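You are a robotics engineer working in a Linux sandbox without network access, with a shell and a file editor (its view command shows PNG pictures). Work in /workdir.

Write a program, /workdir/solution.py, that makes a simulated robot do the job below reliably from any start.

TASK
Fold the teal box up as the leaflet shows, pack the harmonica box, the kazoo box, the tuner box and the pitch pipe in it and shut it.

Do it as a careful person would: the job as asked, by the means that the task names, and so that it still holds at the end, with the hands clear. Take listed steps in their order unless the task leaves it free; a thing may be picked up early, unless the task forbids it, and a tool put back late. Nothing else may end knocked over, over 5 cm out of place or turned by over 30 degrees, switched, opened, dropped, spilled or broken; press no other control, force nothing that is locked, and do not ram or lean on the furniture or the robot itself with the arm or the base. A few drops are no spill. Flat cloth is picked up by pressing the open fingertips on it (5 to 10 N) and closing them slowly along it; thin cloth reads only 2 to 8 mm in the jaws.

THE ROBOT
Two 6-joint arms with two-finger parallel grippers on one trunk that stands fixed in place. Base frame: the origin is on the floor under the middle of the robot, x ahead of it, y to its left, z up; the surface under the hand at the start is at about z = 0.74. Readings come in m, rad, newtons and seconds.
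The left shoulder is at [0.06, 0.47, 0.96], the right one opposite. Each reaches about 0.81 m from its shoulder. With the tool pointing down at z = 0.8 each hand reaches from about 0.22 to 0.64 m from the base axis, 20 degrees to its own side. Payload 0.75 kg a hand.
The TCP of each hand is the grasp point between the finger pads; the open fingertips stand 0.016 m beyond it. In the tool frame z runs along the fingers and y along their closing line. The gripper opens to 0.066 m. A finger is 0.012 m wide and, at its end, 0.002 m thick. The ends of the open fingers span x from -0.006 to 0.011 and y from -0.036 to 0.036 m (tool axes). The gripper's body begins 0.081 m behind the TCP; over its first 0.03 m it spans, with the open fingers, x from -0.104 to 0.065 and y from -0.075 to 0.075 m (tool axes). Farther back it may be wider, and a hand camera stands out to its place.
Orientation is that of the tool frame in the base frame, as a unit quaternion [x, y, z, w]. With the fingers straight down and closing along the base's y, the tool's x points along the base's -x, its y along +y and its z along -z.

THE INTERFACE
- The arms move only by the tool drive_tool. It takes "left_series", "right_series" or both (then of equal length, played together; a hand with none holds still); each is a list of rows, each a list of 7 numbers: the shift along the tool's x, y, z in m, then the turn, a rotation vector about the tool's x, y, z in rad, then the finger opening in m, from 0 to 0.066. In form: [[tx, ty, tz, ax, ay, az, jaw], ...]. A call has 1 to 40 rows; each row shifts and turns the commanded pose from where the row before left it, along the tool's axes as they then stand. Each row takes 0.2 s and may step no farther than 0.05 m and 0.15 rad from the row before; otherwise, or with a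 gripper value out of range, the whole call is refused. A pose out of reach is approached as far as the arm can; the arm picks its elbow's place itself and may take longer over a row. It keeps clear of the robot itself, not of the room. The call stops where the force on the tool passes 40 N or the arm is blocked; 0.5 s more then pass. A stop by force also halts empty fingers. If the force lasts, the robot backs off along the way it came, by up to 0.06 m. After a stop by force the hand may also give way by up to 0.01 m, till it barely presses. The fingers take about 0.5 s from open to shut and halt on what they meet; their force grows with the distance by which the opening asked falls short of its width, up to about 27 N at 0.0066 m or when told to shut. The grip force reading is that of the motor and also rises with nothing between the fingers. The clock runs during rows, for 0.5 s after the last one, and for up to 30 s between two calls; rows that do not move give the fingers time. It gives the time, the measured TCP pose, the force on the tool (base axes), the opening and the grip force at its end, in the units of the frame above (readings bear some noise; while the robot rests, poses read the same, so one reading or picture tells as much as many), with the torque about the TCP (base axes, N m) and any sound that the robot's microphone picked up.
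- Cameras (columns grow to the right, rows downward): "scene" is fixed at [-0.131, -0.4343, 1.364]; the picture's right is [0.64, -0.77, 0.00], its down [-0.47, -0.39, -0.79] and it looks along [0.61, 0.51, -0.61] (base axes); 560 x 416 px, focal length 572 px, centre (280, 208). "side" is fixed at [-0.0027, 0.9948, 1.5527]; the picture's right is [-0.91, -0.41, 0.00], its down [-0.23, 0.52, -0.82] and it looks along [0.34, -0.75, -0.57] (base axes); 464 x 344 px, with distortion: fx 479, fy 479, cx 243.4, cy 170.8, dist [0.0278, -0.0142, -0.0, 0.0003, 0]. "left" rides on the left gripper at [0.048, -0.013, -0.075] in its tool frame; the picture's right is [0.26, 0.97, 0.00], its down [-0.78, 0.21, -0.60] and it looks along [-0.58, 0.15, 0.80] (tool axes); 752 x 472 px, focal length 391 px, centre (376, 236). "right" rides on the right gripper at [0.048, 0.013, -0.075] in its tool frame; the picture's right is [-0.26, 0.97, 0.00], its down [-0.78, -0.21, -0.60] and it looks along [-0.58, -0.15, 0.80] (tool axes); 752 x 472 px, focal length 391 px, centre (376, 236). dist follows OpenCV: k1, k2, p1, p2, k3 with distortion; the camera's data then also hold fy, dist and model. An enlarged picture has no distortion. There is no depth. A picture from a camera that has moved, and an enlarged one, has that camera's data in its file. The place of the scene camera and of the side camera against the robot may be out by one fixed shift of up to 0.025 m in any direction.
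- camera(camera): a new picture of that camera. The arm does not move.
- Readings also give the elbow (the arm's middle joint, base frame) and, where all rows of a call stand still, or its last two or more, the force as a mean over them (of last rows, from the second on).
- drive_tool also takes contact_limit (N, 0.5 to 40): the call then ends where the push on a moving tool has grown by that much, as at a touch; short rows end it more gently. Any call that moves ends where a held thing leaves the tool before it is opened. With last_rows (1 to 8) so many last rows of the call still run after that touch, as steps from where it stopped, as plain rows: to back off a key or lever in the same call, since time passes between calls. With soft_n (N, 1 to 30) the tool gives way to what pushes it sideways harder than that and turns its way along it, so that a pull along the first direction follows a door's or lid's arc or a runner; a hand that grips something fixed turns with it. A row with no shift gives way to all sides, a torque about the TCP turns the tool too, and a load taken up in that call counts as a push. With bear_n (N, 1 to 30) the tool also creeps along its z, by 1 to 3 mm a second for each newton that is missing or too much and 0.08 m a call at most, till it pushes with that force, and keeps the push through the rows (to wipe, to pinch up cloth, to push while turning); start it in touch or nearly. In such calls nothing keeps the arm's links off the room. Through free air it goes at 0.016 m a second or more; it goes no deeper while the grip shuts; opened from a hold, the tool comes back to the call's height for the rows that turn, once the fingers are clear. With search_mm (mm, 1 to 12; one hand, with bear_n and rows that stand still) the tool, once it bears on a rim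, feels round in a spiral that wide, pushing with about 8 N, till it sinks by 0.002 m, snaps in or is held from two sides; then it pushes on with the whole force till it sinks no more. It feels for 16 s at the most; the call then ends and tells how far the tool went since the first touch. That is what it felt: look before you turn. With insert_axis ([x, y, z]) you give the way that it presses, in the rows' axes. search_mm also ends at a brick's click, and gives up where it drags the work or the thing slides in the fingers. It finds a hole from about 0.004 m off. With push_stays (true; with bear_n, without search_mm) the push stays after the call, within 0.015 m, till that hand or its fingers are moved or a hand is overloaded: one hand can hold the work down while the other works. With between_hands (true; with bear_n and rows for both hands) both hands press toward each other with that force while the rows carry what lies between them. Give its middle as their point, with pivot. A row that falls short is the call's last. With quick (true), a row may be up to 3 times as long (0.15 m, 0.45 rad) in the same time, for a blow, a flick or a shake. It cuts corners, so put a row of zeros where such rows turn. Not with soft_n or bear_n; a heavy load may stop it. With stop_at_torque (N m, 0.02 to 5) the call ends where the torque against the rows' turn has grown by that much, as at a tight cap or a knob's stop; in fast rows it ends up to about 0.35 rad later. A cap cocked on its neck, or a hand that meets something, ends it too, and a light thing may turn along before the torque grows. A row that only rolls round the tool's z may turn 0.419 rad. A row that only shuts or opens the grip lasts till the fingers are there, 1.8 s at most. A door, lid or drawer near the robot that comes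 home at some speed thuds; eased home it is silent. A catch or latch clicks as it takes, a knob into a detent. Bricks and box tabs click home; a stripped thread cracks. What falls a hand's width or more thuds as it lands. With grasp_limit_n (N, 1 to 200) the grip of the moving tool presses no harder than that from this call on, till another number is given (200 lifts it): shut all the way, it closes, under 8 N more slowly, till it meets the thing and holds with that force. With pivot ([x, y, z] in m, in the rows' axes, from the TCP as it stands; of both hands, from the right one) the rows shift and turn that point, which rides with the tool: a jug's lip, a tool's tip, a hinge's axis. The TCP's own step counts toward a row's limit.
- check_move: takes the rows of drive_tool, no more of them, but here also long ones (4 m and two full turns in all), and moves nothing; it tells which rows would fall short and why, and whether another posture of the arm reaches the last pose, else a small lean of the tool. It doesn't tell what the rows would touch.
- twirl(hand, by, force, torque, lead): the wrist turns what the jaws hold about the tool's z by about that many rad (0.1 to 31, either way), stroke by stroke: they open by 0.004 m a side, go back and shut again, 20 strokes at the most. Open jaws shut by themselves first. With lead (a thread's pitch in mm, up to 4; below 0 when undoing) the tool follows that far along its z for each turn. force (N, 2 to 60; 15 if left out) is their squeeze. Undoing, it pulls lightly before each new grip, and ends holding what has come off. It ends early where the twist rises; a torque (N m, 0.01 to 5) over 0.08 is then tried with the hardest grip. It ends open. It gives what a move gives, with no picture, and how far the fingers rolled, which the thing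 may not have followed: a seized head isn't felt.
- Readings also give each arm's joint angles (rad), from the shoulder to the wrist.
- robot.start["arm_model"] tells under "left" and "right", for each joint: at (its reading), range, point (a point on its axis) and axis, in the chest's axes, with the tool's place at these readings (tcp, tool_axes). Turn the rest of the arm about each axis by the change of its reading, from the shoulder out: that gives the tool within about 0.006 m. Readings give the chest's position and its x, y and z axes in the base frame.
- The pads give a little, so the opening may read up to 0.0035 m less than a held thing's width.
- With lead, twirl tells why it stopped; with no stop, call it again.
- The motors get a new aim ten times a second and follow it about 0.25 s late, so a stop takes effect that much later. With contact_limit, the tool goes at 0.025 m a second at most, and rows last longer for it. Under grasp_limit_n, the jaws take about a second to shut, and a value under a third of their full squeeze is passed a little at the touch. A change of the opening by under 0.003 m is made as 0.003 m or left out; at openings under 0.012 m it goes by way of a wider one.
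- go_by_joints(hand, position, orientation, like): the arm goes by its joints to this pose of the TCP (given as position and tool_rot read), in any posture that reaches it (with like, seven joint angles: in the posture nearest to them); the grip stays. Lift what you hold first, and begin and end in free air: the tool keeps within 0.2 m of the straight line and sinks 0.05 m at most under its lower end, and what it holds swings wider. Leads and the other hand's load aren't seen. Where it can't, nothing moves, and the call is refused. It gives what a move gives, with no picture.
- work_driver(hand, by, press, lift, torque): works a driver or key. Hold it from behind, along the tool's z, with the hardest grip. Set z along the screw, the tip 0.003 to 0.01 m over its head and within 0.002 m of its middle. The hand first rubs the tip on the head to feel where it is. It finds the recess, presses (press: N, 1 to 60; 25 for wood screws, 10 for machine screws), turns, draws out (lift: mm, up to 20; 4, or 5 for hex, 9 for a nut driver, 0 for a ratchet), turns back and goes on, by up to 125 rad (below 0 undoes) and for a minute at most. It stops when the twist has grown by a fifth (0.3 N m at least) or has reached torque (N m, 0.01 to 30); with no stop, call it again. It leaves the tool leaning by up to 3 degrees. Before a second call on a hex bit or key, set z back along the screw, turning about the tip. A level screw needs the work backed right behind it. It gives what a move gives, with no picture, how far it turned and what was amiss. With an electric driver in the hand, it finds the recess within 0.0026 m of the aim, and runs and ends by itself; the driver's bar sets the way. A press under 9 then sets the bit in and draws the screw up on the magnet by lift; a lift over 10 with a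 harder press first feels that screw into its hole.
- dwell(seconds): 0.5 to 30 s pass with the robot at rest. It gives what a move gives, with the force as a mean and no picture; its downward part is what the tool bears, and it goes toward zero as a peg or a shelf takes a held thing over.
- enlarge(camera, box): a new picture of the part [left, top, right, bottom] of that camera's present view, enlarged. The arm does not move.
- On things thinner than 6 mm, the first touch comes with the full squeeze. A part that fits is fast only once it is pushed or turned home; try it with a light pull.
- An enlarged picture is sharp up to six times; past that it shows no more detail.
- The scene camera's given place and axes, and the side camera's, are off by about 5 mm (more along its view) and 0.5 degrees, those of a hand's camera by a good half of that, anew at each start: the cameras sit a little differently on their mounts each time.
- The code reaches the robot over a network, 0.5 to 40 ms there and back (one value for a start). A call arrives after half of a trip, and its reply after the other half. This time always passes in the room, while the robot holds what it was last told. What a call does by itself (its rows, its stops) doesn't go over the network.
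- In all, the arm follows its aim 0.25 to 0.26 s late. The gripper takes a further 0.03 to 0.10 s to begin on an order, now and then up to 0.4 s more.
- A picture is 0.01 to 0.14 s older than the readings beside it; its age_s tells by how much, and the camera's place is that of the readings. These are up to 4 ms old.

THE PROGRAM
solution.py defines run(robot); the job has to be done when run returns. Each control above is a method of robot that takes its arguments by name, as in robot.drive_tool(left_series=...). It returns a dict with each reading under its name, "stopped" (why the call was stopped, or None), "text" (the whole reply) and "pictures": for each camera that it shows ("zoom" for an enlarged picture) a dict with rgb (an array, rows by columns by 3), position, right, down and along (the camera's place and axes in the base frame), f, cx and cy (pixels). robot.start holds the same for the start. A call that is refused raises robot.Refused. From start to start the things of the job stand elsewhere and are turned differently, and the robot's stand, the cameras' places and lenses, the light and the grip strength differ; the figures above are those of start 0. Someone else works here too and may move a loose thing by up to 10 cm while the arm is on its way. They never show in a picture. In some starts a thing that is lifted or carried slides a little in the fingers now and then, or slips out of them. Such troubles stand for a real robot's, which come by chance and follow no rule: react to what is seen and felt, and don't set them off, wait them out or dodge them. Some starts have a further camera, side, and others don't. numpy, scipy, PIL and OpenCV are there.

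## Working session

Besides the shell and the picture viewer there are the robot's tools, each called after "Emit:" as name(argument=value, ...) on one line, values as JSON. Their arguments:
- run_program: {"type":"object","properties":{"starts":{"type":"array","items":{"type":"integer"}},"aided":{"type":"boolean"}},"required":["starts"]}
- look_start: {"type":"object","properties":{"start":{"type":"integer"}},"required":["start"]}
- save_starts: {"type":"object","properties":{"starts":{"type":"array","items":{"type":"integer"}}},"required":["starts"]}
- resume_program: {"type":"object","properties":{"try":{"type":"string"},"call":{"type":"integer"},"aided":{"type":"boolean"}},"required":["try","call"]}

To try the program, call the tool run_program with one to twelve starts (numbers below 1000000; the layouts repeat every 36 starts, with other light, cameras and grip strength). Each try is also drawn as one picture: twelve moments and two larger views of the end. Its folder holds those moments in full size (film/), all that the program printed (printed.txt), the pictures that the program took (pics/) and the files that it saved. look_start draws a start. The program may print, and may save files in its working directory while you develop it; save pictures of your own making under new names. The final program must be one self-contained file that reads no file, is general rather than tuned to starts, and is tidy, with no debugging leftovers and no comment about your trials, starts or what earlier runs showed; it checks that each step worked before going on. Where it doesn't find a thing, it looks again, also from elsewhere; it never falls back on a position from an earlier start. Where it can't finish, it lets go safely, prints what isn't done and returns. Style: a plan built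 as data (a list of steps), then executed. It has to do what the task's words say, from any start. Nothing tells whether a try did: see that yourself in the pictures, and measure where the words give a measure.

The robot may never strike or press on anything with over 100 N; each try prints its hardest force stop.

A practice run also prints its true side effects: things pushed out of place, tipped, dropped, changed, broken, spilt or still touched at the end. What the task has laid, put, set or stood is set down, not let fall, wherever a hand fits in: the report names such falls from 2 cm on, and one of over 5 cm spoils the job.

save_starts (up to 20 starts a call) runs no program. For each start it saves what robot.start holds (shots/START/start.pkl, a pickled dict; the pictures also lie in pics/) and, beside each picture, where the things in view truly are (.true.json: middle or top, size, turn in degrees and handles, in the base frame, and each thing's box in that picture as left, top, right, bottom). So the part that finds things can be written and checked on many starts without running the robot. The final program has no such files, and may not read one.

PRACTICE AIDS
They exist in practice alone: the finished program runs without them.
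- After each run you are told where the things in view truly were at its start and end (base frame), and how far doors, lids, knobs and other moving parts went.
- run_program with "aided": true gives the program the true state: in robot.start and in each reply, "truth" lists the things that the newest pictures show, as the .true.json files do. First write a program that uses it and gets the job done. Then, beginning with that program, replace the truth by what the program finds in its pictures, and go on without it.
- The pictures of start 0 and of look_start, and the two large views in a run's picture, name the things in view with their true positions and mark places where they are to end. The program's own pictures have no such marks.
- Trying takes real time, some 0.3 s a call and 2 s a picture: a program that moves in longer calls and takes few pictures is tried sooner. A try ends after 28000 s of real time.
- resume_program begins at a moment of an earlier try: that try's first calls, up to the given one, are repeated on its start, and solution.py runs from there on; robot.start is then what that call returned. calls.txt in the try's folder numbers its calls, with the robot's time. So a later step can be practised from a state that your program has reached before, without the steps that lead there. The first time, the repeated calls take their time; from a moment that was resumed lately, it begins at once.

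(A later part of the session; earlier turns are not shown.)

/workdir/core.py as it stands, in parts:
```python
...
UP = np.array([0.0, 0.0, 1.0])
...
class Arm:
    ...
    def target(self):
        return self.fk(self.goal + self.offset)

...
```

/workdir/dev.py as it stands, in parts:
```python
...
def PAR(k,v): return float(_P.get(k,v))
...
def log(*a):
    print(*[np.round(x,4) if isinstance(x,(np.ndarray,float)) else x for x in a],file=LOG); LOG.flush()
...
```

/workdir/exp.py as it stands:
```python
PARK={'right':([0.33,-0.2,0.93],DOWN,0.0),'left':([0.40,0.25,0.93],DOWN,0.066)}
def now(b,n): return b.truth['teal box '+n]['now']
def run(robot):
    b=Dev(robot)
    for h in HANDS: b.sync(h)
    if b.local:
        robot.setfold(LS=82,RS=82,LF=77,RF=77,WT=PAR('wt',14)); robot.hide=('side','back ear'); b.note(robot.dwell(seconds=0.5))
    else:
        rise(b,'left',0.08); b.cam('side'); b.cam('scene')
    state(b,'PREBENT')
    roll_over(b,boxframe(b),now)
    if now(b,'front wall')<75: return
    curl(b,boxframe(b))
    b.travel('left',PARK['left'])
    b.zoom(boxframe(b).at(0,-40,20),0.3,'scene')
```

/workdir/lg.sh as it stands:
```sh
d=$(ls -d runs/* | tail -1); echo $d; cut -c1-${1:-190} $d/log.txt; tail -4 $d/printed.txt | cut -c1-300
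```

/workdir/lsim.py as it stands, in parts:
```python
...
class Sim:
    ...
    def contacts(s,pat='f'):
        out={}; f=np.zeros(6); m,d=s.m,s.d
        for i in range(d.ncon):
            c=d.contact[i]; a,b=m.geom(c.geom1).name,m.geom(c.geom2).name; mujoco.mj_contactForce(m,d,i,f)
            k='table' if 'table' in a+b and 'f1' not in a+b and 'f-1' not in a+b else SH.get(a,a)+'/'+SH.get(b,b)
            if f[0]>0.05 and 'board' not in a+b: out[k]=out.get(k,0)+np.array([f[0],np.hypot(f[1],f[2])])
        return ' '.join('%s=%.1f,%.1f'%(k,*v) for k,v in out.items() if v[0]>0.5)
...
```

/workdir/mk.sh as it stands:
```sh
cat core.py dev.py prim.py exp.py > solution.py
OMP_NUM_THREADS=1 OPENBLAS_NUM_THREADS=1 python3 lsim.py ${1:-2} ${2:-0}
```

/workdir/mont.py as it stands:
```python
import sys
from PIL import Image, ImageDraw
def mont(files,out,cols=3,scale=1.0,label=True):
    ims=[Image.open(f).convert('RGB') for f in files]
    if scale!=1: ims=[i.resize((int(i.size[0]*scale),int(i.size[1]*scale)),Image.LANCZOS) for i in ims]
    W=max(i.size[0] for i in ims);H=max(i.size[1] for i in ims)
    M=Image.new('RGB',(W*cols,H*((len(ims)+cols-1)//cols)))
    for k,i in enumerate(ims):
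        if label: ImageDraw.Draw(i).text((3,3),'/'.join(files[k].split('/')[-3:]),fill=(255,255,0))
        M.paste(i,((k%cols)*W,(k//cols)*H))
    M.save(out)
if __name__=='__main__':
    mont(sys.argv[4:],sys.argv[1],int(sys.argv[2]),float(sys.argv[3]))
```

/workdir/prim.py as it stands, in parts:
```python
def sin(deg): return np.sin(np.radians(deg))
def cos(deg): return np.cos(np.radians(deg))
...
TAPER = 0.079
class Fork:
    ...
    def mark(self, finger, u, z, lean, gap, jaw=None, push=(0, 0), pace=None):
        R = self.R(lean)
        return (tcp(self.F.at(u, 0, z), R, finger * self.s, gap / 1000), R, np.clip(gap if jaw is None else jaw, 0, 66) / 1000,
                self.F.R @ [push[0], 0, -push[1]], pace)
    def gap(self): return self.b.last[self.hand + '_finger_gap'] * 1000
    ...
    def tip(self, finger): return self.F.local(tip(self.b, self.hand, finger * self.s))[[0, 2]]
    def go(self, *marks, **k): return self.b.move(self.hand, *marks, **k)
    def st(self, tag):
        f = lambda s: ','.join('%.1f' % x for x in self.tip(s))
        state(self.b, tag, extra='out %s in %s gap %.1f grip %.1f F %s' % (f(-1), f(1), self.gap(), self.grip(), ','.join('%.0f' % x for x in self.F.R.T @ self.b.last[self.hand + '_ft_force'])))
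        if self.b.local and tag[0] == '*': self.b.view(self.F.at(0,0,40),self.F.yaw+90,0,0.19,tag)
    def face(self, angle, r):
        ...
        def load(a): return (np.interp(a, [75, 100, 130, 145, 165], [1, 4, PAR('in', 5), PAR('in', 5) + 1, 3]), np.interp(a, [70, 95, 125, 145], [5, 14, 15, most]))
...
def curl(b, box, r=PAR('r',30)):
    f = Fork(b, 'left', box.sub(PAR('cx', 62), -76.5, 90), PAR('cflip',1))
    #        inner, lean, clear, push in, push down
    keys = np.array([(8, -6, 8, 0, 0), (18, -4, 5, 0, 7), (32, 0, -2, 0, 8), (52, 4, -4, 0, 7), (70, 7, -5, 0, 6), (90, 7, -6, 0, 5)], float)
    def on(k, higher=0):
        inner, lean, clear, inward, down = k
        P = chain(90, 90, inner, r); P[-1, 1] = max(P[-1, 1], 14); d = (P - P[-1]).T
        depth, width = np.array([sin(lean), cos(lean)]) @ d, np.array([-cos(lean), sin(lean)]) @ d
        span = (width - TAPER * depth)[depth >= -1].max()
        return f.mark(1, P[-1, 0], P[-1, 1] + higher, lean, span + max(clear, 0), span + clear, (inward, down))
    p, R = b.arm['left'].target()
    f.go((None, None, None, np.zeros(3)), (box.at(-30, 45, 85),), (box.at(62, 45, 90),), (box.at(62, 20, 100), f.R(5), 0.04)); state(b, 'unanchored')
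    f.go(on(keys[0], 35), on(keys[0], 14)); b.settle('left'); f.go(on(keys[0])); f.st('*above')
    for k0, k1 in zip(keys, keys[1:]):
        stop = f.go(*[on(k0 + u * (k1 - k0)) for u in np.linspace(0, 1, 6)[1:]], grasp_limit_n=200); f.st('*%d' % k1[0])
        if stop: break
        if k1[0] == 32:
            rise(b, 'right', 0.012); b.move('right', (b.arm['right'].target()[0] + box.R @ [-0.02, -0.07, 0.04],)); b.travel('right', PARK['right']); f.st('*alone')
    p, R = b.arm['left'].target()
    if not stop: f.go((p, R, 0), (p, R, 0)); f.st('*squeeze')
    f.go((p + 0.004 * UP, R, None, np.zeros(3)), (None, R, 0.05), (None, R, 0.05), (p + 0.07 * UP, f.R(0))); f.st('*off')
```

```bash
cd /workdir && python3 - <<'E'
s=open('prim.py').read()
s=s.replace("(52, 4, -4, 0, 7), (70, 7, -5, 0, 6), (90, 7, -6, 0, 5)], float)","(52, PAR('l0', 9), -4, 0, 6)], float)")
i=s.index("    p, R = b.arm['left'].target()\n    if not stop: f.go((p, R, 0)")
s=s[:i]+'''    u, z = f.tip(-1); g = f.gap(); l0, l1 = PAR('l0', 9), PAR('l1', -8)
    def shut(k, lean, lift, down=0): return f.mark(-1, u, z + lift, lean, g + (9 - g) * k, 0, (0, down))
    for part in np.split(np.linspace(0, 1, 8), 2):
        f.go(*[shut(k, l0 + (l1 - l0) * k, PAR('lf', 1) * k) for k in part]); f.st('*shut')
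    f.go(*[shut(1, l, 0, 6) for l in np.linspace(l1, PAR('l2', 4), 4)]); f.st('*seat')
    p, R = b.arm['left'].target()
    f.go((p, R, 0.016, np.zeros(3)), (p, R, 0.03), (None, R, 0.05), (p + 0.07 * UP, f.R(0))); f.st('*off')
'''
open('prim.py','w').write(s)
E
for p in "l1=-8" "l1=-2" "l1=-14 l0=4"; do echo $p; PAR="$p" CFG="mu=1 dbl=1" BOX="(0.375,0.18,0)" sh mk.sh 2 | sed 's/LS=8[12] RS=8[12] //' | cut -c1-130 | tail -n +17; done
```

```text
l1=-8
52.7 *52 box 374,183,0  LS=91 RS=91 FW=90 LF=90 RF=90 WT=95 IW=60 out -1.3,18.6 in 27.0,14.5 gap 28.6 grip 6.3 F -11,-11,-1
54.0 *shut box 377,180,0  LS=90 RS=90 FW=88 LF=90 RF=90 WT=89 IW=72 out -2.2,19.1 in 18.4,18.4 gap 20.6 grip 22.0 F 12,12,9
55.3 *shut box 378,176,0  LS=90 RS=90 FW=88 LF=90 RF=90 WT=85 IW=78 out -5.9,18.3 in 12.5,20.9 gap 18.5 grip 22.0 F 15,14,9
56.6 *seat box 378,176,0  LS=89 RS=89 FW=89 LF=90 RF=90 WT=79 IW=85 out -5.6,18.4 in 13.2,17.2 gap 18.8 grip 22.0 F -9,-10,9
58.9 *off box 377,164,-1 tilt10 LS=89 RS=89 FW=75 BW=3 LF=89 RF=89 WT=63 IW=55 LID=3 FL=1 out -20.4,85.7 in 29.9,85.8 gap 50.3 gri
sim 61s real 9s
l1=-2
52.7 *52 box 374,183,0  LS=91 RS=91 FW=90 LF=90 RF=90 WT=95 IW=60 out -1.3,18.6 in 27.0,14.5 gap 28.6 grip 6.3 F -11,-11,-1
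54.0 *shut box 377,180,0 tilt1 LS=90 RS=90 FW=89 BW=1 LF=90 RF=90 WT=90 IW=70 out -1.8,20.9 in 19.6,19.4 gap 21.4 grip 22.0 F 11,1
55.3 *shut box 378,176,0  LS=90 RS=90 FW=88 LF=90 RF=90 WT=87 IW=76 out -6.0,18.7 in 13.3,19.4 gap 19.4 grip 22.0 F 13,13,9
56.6 *seat box 378,176,0  LS=89 RS=89 FW=89 LF=90 RF=90 WT=80 IW=84 out -5.8,18.1 in 13.4,16.9 gap 19.3 grip 22.0 F -9,-9,8
58.9 *off box 377,164,-1 tilt10 LS=89 RS=89 FW=75 BW=3 LF=89 RF=89 WT=63 IW=54 LID=3 FL=1 out -20.4,85.7 in 29.9,85.8 gap 50.3 gri
sim 61s real 9s
l1=-14 l0=4
52.7 *52 box 374,183,0  LS=91 RS=91 FW=89 LF=90 RF=90 WT=95 IW=61 out 0.8,16.7 in 26.4,15.2 gap 25.7 grip 6.3 F -11,-10,0
54.0 *shut box 377,181,0  LS=90 RS=90 FW=88 LF=90 RF=90 WT=88 IW=73 out -1.4,16.9 in 18.8,18.1 gap 20.3 grip 22.0 F 13,13,9
55.3 *shut box 379,179,0  LS=90 RS=90 FW=88 LF=90 RF=90 WT=84 IW=80 out -3.6,16.5 in 14.4,21.0 gap 18.6 grip 22.0 F 18,16,9
57.2 *seat box 379,179,0  LS=89 RS=89 FW=89 LF=90 RF=90 WT=77 IW=88 out -3.2,16.4 in 15.4,15.2 gap 18.6 grip 22.0 F -9,-10,8
59.5 *off box 377,165,-1 tilt10 LS=89 RS=89 FW=77 BW=2 LF=89 RF=89 WT=62 IW=58 LID=2 out -18.5,83.8 in 31.9,83.9 gap 50.4 grip 1.4
sim 61s real 9s
```

```bash
cd /workdir && python3 - <<'E'
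s=open('prim.py').read()
s=s.replace("        if self.b.local and tag[0] == '*':","        if self.b.local and PAR('con',0): log('    ',self.b.robot.contacts())\n        if self.b.local and tag[0] == '*':")
open('prim.py','w').write(s)
E
PAR="con=1" CFG="mu=1 dbl=1" BOX="(0.375,0.18,0)" sh mk.sh 2 | sed 's/LS=8[12] RS=8[12] //' | cut -c1-250 | tail -n +21
```

```text
52.7 *52 box 374,183,0  LS=91 RS=91 FW=90 LF=90 RF=90 WT=95 IW=60 out -1.3,18.6 in 27.0,14.5 gap 28.6 grip 6.3 F -11,-11,-1
     table=7.1,1.8 LF/WT=8.4,1.5 RF/WT=8.4,1.5 FW/leftf-1=7.5,2.9 IW/leftf1=6.4,0.6
54.0 *shut box 377,180,0  LS=90 RS=90 FW=88 LF=90 RF=90 WT=89 IW=72 out -2.2,19.1 in 18.4,18.4 gap 20.6 grip 22.0 F 12,12,9
     table=1.1,0.3 base/inner wall 1=8.4,2.8 base/inner wall 2=8.4,2.8 LF/IW=4.7,0.4 RF/IW=4.7,0.4 FW/leftf-1=22.3,4.6 IW/leftf1=22.8,2.2
55.3 *shut box 378,176,0  LS=90 RS=90 FW=88 LF=90 RF=90 WT=85 IW=78 out -5.9,18.3 in 12.5,20.9 gap 18.5 grip 22.0 F 15,14,9
     table=1.1,0.1 base/inner wall 1=8.3,2.0 base/inner wall 2=8.3,2.0 LF/IW=5.5,0.3 RF/IW=5.5,0.3 FW/leftf-1=21.7,3.5 IW/leftf1=22.0,2.2
56.6 *seat box 378,176,0  LS=89 RS=89 FW=89 LF=90 RF=90 WT=79 IW=85 out -5.6,18.4 in 13.2,17.2 gap 18.8 grip 22.0 F -9,-10,9
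     table=18.3,4.8 base/inner wall 1=12.5,3.8 base/inner wall 2=12.5,3.8 FW/leftf-1=18.9,8.5 IW/leftf1=25.5,2.6
58.9 *off box 377,164,-1 tilt10 LS=89 RS=89 FW=75 BW=3 LF=89 RF=89 WT=63 IW=55 LID=3 FL=1 out -20.4,85.7 in 29.9,85.8 gap 50.3 grip 1.2 F -2,-2,-9
     LF/IW=0.6,0.3 RF/IW=0.6,0.3 FW/leftf-1=1.3,1.2 inner wall 1/leftf1=1.5,0.5
sim 61s real 9s
```

View /workdir/tmp/l.png

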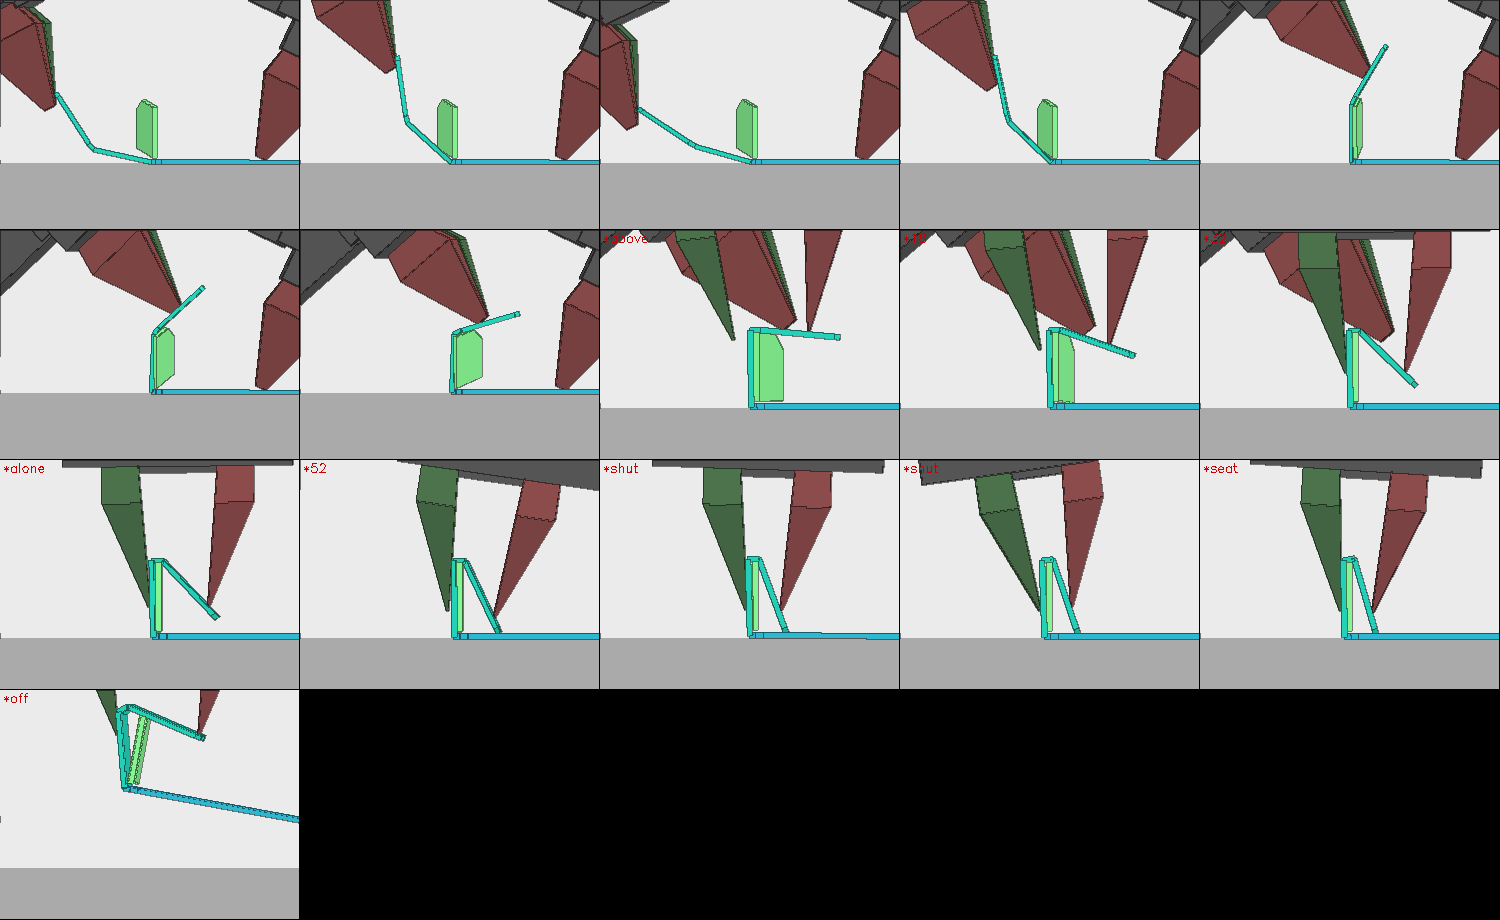

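```bash
cd /workdir && python3 - <<'E'
s=open('prim.py').read()
i=s.index("    u, z = f.tip(-1); g = f.gap()"); j=s.index("    p, R = b.arm['left'].target()\n    f.go((p, R, 0.016")
s=s[:i]+'''    l0, l1, low = PAR('l0', 9), PAR('l1', 5), PAR('low', 10)
    def astride(lean, gap, z, jaw, down=0):
        depth = (51 - z) / cos(lean) - gap * sin(lean)
        u = -1.5 + (gap + TAPER * depth) * cos(lean) - depth * sin(lean)
        return f.mark(1, u, z, lean, gap, jaw, (0, down))
    for k in range(int(PAR('n', 3))):
        g = f.gap()
        f.go(astride(l0, g + 3, low, g + 3), astride(l0, g + 3, low, g + 3)); f.st('*seated')
        f.go(*[astride(l0 + (l1 - l0) * u, max(9, g - 12 * u), low + PAR('lf', 3) * u, 0) for u in np.linspace(0, 1, 7)]); f.st('*shut')
        if f.gap() < 12: break
    f.go(astride(l1, f.gap(), low + 2, 0), astride(l0, f.gap(), low, 0, 6)); f.st('*seat')
'''+s[j:]
s=s.replace("    keys = np.array([(8, -6, 8, 0, 0)","    keys = np.array([(8, -6, 8, 0, 0)").replace("(52, PAR('l0', 9), -4, 0, 6)","(52, 9, -4, 0, 6)")
open('prim.py','w').write(s)
E
for p in "l0=9 l1=5" "l0=16 l1=5" "l0=16 l1=5 low=6 lf=5"; do echo $p; PAR="$p con=1" CFG="mu=1 dbl=1" BOX="(0.375,0.18,0)" sh mk.sh 2 | sed 's/LS=[89]. RS=[89]. //; s/LF=90 RF=90//; s/base.inner wall 2[^ ]*//' | cut -c1-150 | tail -n +23 | grep -A1 -E "shut|seat |off" | grep -v '^--'; done
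```

```text
l0=9 l1=5
55.8 *shut box 378,178,0  FW=90  WT=85 IW=74 out -3.0,17.7 in 19.1,15.8 gap 22.1 grip 22.0 F 11,12,12
     table=4.1,0.9 base/inner wall 1=9.8,3.6  FW/leftf-1=23.0,4.7 IW/leftf1=24.0,0.2
58.9 *shut box 378,177,0  FW=90  WT=78 IW=86 out -4.6,16.5 in 15.3,14.9 gap 20.0 grip 22.0 F 12,12,13
     table=7.2,3.2 base/inner wall 1=10.9,3.8  FW/leftf-1=19.4,3.2 IW/leftf1=23.1,3.3
62.0 *shut box 378,176,0  FW=90  WT=72 IW=96 out -5.3,16.5 in 12.0,15.0 gap 17.4 grip 22.0 F 11,12,12
     table=3.5,1.3 base/inner wall 1=10.5,4.5  FW/leftf-1=22.9,2.7 IW/leftf1=21.9,1.3
62.9 *seat box 377,178,0  FW=90  WT=69 IW=101 out -6.1,15.2 in 12.5,12.3 gap 18.8 grip 22.0 F -8,-8,10
     table=16.8,1.8 base/inner wall 1=14.3,5.3  LF/FW=3.9,0.0 RF/FW=3.9,0.0 FW/leftf-1=23.1,6.4 IW/leftf1=23.1,4.5
65.2 *off box 375,192,0  FW=49 LF=84 RF=84 WT=51 IW=54 out -19.2,83.5 in 30.8,83.2 gap 50.0 grip 0.0 F -2,-2,-8
     
l0=16 l1=5
56.0 *shut box 376,179,0  FW=90  WT=71 IW=97 out -2.6,16.9 in 14.4,15.4 gap 17.1 grip 22.0 F 11,12,12
     table=3.5,0.8 base/inner wall 1=10.2,4.7  FW/leftf-1=22.6,2.3 IW/leftf1=22.3,0.6
59.3 *shut box 376,179,0  FW=90  WT=74 IW=107 out -2.5,15.3 in 6.0,14.5 gap 8.5 grip 22.0 F 10,12,12
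     table=4.4,2.0 LF/FW=5.9,0.6 LF/IW=3.9,1.1 LF/inner wall 2=3.1,0.9 RF/FW=3.0,0.8 RF/IW=4.0,1.1 RF/inner wall 1=3.5,0.9 FW/leftf-1=19.5,6.8 IW/left
60.4 *seat box 376,178,0  FW=90  WT=85 IW=96 out -10.1,14.1 in 4.9,9.8 gap 15.7 grip 22.0 F -3,-4,11
     table=16.7,6.5 LF/FW=8.3,0.9 LF/WT=1.1,0.6 LF/IW=11.7,1.4 RF/FW=8.3,0.9 RF/WT=1.1,0.6 RF/IW=11.7,1.4 FW/leftf-1=22.2,0.6 IW/leftf1=27.4,12.4
62.7 *off box 376,178,0  FW=89  WT=82 IW=97 out -25.5,79.7 in 24.5,79.7 gap 50.0 grip 0.0 F 13,13,5
     base/inner wall 1=1.5,0.1  LF/IW=2.2,0.1 RF/IW=2.2,0.1
l0=16 l1=5 low=6 lf=5
56.0 *shut box 376,179,0  FW=90  WT=66 IW=106 out -2.3,15.4 in 11.9,14.1 gap 14.2 grip 22.0 F 10,12,12
     table=3.5,1.4 base/inner wall 1=11.3,5.4  LF/FW=0.7,0.3 RF/FW=0.6,0.3 FW/leftf-1=22.9,0.4 IW/leftf1=21.7,0.1
59.3 *shut box 376,179,0  FW=90  WT=75 IW=106 out -3.2,13.1 in 5.3,12.4 gap 8.5 grip 22.0 F 10,11,12
     table=2.9,1.3 LF/FW=2.9,0.4 LF/IW=4.3,0.6 LF/inner wall 2=3.4,0.5 RF/FW=3.0,0.4 RF/IW=4.3,0.6 RF/inner wall 1=3.3,0.5 FW/leftf-1=22.6,3.4 IW/left
60.4 *seat box 376,177,0  FW=90  WT=86 IW=95 out -11.7,11.6 in 3.8,7.1 gap 16.2 grip 22.0 F -2,-4,12
     table=20.6,9.3 LF/FW=3.4,1.5 LF/WT=1.2,0.6 LF/IW=9.6,2.2 RF/FW=3.4,1.5 RF/WT=1.2,0.6 RF/IW=9.6,2.2 FW/leftf-1=18.6,18.4 IW/leftf1=23.9,2.5
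62.7 *off box 376,181,0  FW=89  WT=83 IW=97 out -26.4,75.7 in 23.6,75.7 gap 50.0 grip 0.0 F 13,13,5
     base/inner wall 1=1.5,0.2  LF/IW=2.1,0.1 RF/IW=2.1,0.1
```

```bash
cd /workdir && sed -i "s/PAR('l0', 9), PAR('l1', 5), PAR('low', 10)/PAR('l0', 16), PAR('l1', 5), PAR('low', 8)/; s/PAR('lf', 3)/PAR('lf', 4)/; s/PAR('n', 3)/PAR('n', 5)/" prim.py && sed -i "s/    b.zoom(boxframe(b).at(0,-40,20),0.3,'scene')/    state(b,'END'); b.zoom(boxframe(b).at(0,-40,20),0.3,'scene'); b.zoom(boxframe(b).at(0,-40,20),0.3,'side')/" exp.py && cat core.py dev.py prim.py exp.py > solution.py
```

```text
(no output)
```

Emit:
resume_program(try="029_start2", call=342, aided=true)

```text
start 2: the program ran to its end; ended at 400 s after 82 calls; force stops 0; side effects: none; picture: runs/033_start2/film.png
truly, at the start (base frame, m): teal box middle [0.399, 0.106, 0.741], turned 19.0 degrees; harmonica box middle [0.383, -0.19, 0.759], turned -88.0 degrees; teal box inside top [0.398, 0.107, 0.743], turned 19.0 degrees; kazoo box middle [0.456, -0.186, 0.759], turned -85.0 degrees; tuner box middle [0.309, -0.195, 0.759], turned -91.0 degrees; pitch pipe middle [0.533, -0.181, 0.757], turned -86.0 degrees; goods board middle [0.423, -0.188, 0.744], turned -86.0 degrees; teal box left side middle [0.285, 0.066, 0.741], turned to 0.0 degrees (shut 90.0, open 0.0); teal box left front ear middle [0.318, -0.031, 0.741], turned to -0.0 degrees (shut 90.0, open 0.0); teal box left back ear middle [0.252, 0.161, 0.741], turned to 0.0 degrees (shut 90.0, open 0.0); teal box inner wall middle [0.449, -0.041, 0.741], turned to -0.0 degrees (shut 90.0, open 0.0); teal box front wall middle [0.432, 0.01, 0.741], turned to -0.0 degrees (shut 90.0, open 0.0); teal box wall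 top middle [0.441, -0.016, 0.741], turned to -0.0 degrees (shut 90.0, open 0.0); teal box back wall middle [0.366, 0.201, 0.741], turned to -0.0 degrees (shut 90.0, open 0.0); teal box left lid wing middle [0.229, 0.258, 0.741], turned to 0.0 degrees (shut 90.0, open 0.0); teal box lid middle [0.334, 0.291, 0.741], turned to 0.0 degrees (shut 90.0, open 0.0)
truly, at the end (base frame, m): teal box middle [0.379, 0.182, 0.741], turned -2.0 degrees; harmonica box middle [0.383, -0.19, 0.759], turned -88.0 degrees; teal box inside top [0.379, 0.184, 0.743], turned -2.0 degrees; kazoo box middle [0.456, -0.186, 0.759], turned -85.0 degrees; tuner box middle [0.309, -0.195, 0.759], turned -91.0 degrees; pitch pipe middle [0.533, -0.181, 0.757], turned -86.0 degrees; teal box right back ear middle [0.48, 0.279, 0.765], turned to -1.0 degrees (shut 90.0, open 0.0); teal box back wall middle [0.382, 0.283, 0.742], turned to 0.0 degrees (shut 90.0, open 0.0); teal box right side middle [0.476, 0.179, 0.766], turned to 88.7 degrees (shut 90.0, open 0.0); teal box wall top middle [0.376, 0.109, 0.79], turned to 77.6 degrees (shut 90.0, open 0.0); goods board middle [0.423, -0.188, 0.744], turned -86.0 degrees; teal box left back ear middle [0.282, 0.285, 0.765], turned to -7.8 degrees (shut 90.0, open 0.0); teal box left side middle [0.282, 0.185, 0.766], turned to 88.7 degrees (shut 90.0, open 0.0); teal box inner wall middle [0.376, 0.112, 0.767], turned to 101.3 degrees (shut 90.0, open 0.0); teal box front wall middle [0.376, 0.105, 0.766], turned to 89.5 degrees (shut 90.0, open 0.0); teal box right front ear middle [0.444, 0.106, 0.766], turned to 89.6 degrees (shut 90.0, open 0.0)
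truly, parts that move: teal box left side turns from 90 (shut) to 0 (open) degrees: 0 at the start, 0 to 91.7 on the way, 88.7 at the end; teal box left front ear turns from 90 (shut) to 0 (open) degrees: -0 at the start, -0 to 115.2 on the way, 89.6 at the end; teal box left back ear turns from 90 (shut) to 0 (open) degrees: 0 at the start, -7.9 to 0 on the way, -7.8 at the end; teal box inner wall turns from 90 (shut) to 0 (open) degrees: -0 at the start, -1.2 to 108.4 on the way, 101.3 at the end; teal box front wall turns from 90 (shut) to 0 (open) degrees: -0 at the start, -0.1 to 93.5 on the way, 89.5 at the end; teal box wall top turns from 90 (shut) to 0 (open) degrees: -0 at the start, -0 to 97.6 on the way, 77.6 at the end; teal box back wall turns from 90 (shut) to 0 (open) degrees: -0 at the start, -0 to 0.1 on the way, 0 at the end; teal box left lid wing turns from 90 (shut) to 0 (open) degrees: 0 at the start, 0 to 0 on the way, 0 at the end
```

```bash
cd /workdir; sh lg.sh 170 | sed 's/LS=8[12] RS=8[12] //; s/LB=-8?* //; s/RB=-1?* //' | tail -n +13
```

```text
376.6 unanchored box 378,182,-2  LS=84 RS=84 FW=92 LF=115 RF=115 WT=72 IW=10 
379.7 *above box 378,182,-2  LS=86 RS=86 FW=92 LF=115 RF=115 WT=75 IW=12 out -10.4,49.1 in 34.6,53.5 gap 45.2 grip 0.4 F 2,5,10
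381.3 *18 box 378,182,-2  LS=92 RS=92 FW=91 LF=112 RF=112 WT=87 IW=11 out -8.7,42.7 in 35.9,45.7 gap 44.7 grip 0.1 F -11,-11,13
383.0 *32 box 378,182,-2  LS=92 RS=92 FW=91 LF=111 RF=111 WT=85 IW=15 out -1.0,45.3 in 35.0,45.2 gap 36.0 grip 9.0 F -2,-2,27
389.9 *alone box 378,182,-2  LS=92 RS=92 FW=91 LF=108 RF=108 WT=82 IW=22 out -1.5,44.1 in 34.0,43.8 gap 35.5 grip 7.5 F 1,1,21
391.6 *52 box 377,184,-2  LS=90 RS=90 FW=90 LF=90 RF=90 WT=90 IW=48 out -2.2,35.0 in 26.9,30.3 gap 29.5 grip 3.5 F -3,-4,7
392.7 *seated box 378,180,-3  LS=90 RS=90 FW=90 LF=90 RF=90 WT=98 IW=56 out -9.6,21.4 in 22.4,12.2 gap 33.3 grip 2.1 F -2,-2,9
394.7 *shut box 377,184,-2  LS=88 RS=88 FW=90 LF=90 RF=90 WT=72 IW=108 out -0.3,18.2 in 8.6,17.4 gap 9.0 grip 23.1 F 9,10,6
396.4 *seat box 379,181,-2  LS=89 RS=89 FW=90 LF=90 RF=90 WT=78 IW=103 out -8.4,18.4 in 5.1,14.6 gap 14.0 grip 23.1 F 1,-2,16
398.2 *off box 379,182,-2  LS=89 RS=89 FW=90 LF=90 RF=90 WT=78 IW=101 out -26.7,79.3 in 23.3,79.0 gap 50.0 grip 0.0 F 11,11,1
400.0 END box 379,182,-2  LS=89 RS=89 FW=90 LF=90? RF=90 WT=78 IW=101 
```

```bash
cd /workdir && ls runs/033_start2/pics; python3 mont.py tmp/m.png 2 1.4 runs/033_start2/pics/*zoom.png
tail -3 runs/033_start2/calls.txt
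```

```text
388_side.json
388_side.png
389_scene.json
389_scene.png
467_zoom.json
467_zoom.png
468_zoom.json
468_zoom.png
422 400.0 s drive_tool
423 400.0 s enlarge
424 400.0 s enlarge
```

View /workdir/tmp/m.png

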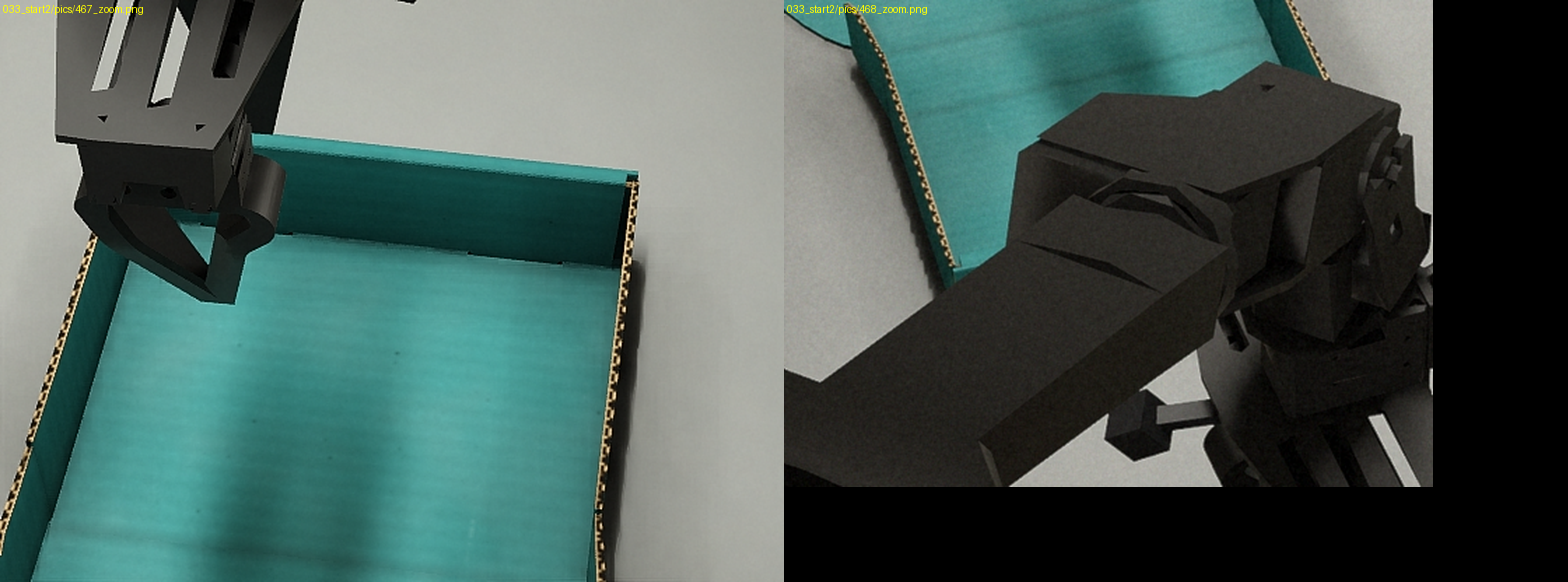

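```bash
cd /workdir
cat > lay.py <<'E'
import json,glob,numpy as np
def T(s):
    D={}
    for f in glob.glob(f'shots/{s}/pics/*.true.json'):
        for t in json.load(open(f))['things']: D[t['name']]=t
    return D
if __name__=='__main__':
  for s in range(20):
    D=T(s); b=D['goods board']; a=np.radians(b['yaw']); R=np.array([[np.cos(a),-np.sin(a)],[np.sin(a),np.cos(a)]])
    P=np.array([(u*b['size'][0]/2,v*b['size'][1]/2) for u in np.linspace(-1,1,20) for v in np.linspace(-1,1,40)])@R.T+b['centre'][:2]
    ym=lambda xc:max(P[np.abs(P[:,0]-xc)<0.11][:,1],default=-1)
    G=[D[n]['centre'][:2] for n in('tuner box','harmonica box','kazoo box','pitch pipe') if n in D]
    print(s,'board %.2f,%.2f yaw %d ymax %.3f | at .34: %.3f'%(*b['centre'][:2],b['yaw']+90,P[:,1].max(),ym(.34)),' dR',np.round([np.hypot(x-.06,y+.47) for x,y in G],2),'dL',np.round([np.hypot(x-.06,y-.47) for x,y in G],2))
E
python3 lay.py
```

```text
0 board 0.43,-0.17 yaw 5 ymax -0.092 | at .34: -0.103  dR [0.38 0.44 0.5  0.57] dL [0.7  0.72 0.75 0.79]
1 board 0.47,-0.20 yaw -20 ymax -0.093 | at .34: -0.093  dR [0.43 0.47 0.51 0.56] dL [0.7  0.76 0.82 0.88]
2 board 0.42,-0.19 yaw 4 ymax -0.113 | at .34: -0.121  dR [0.37 0.43 0.49 0.55] dL [0.71 0.73 0.77 0.8 ]
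3 board 0.55,-0.14 yaw 5 ymax -0.061 | at .34: -0.083  dR [0.49 0.55 0.62 0.69] dL [0.72 0.76 0.8  0.84]
4 board 0.48,-0.15 yaw -14 ymax -0.047 | at .34: -0.047  dR [0.47 0.51 0.56 0.61] dL [0.67 0.72 0.77 0.83]
5 board 0.44,-0.11 yaw 14 ymax -0.013 | at .34: -0.044  dR [0.43 0.49 0.55 0.62] dL [0.67 0.68 0.71 0.74]
6 board 0.42,-0.09 yaw 0 ymax -0.026 | at .34: -0.026  dR [0.45 0.5  0.55 0.61] dL [0.61 0.65 0.69 0.73]
7 board 0.42,-0.15 yaw -18 ymax -0.046 | at .34: -0.046  dR [0.43 0.46 0.49 0.54] dL [0.64 0.69 0.74 0.8 ]
8 board 0.38,-0.16 yaw 222 ymax -0.015 | at .34: -0.015  dR [0.56 0.48 0.41 0.33] dL [0.69 0.7  0.72 0.74]
9 board 0.43,-0.19 yaw 10 ymax -0.098 | at .34: -0.119  dR [0.37 0.43 0.5  0.57] dL [0.72 0.74 0.77 0.8 ]
10 board 0.39,-0.16 yaw 158 ymax -0.046 | at .34: -0.046  dR [0.51 0.47 0.44 0.42] dL [0.8  0.74 0.69 0.63]
11 board 0.42,-0.12 yaw 195 ymax -0.023 | at .34: -0.051  dR [0.61 0.54 0.47 0.41] dL [0.74 0.71 0.69 0.68]
12 board 0.46,-0.10 yaw -87 ymax 0.054 | at .34: 0.050  dR [0.63 0.57 0.53 0.48] dL [0.6  0.66 0.72 0.79]
13 board 0.46,-0.07 yaw 197 ymax 0.040 | at .34: -0.003  dR [0.67 0.6  0.54 0.47] dL [0.72 0.68 0.66 0.64]
14 board 0.43,-0.11 yaw 16 ymax -0.007 | at .34: -0.039  dR [0.42 0.48 0.55 0.62] dL [0.67 0.68 0.7  0.73]
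15 board 0.43,-0.18 yaw -1 ymax -0.108 | at .34: -0.108  dR [0.39 0.44 0.5  0.56] dL [0.69 0.73 0.76 0.81]
16 board 0.44,-0.09 yaw 13 ymax 0.003 | at .34: -0.026  dR [0.44 0.5  0.56 0.63] dL [0.65 0.67 0.69 0.73]
17 board 0.42,-0.07 yaw -24 ymax 0.054 | at .34: 0.054  dR [0.52 0.53 0.55 0.59] dL [0.55 0.61 0.68 0.74]
18 board 0.42,-0.10 yaw 3 ymax -0.023 | at .34: -0.030  dR [0.44 0.49 0.55 0.61] dL [0.62 0.65 0.69 0.73]
19 board 0.43,-0.10 yaw -6 ymax -0.022 | at .34: -0.022  dR [0.46 0.5  0.54 0.6 ] dL [0.62 0.66 0.7  0.76]
```

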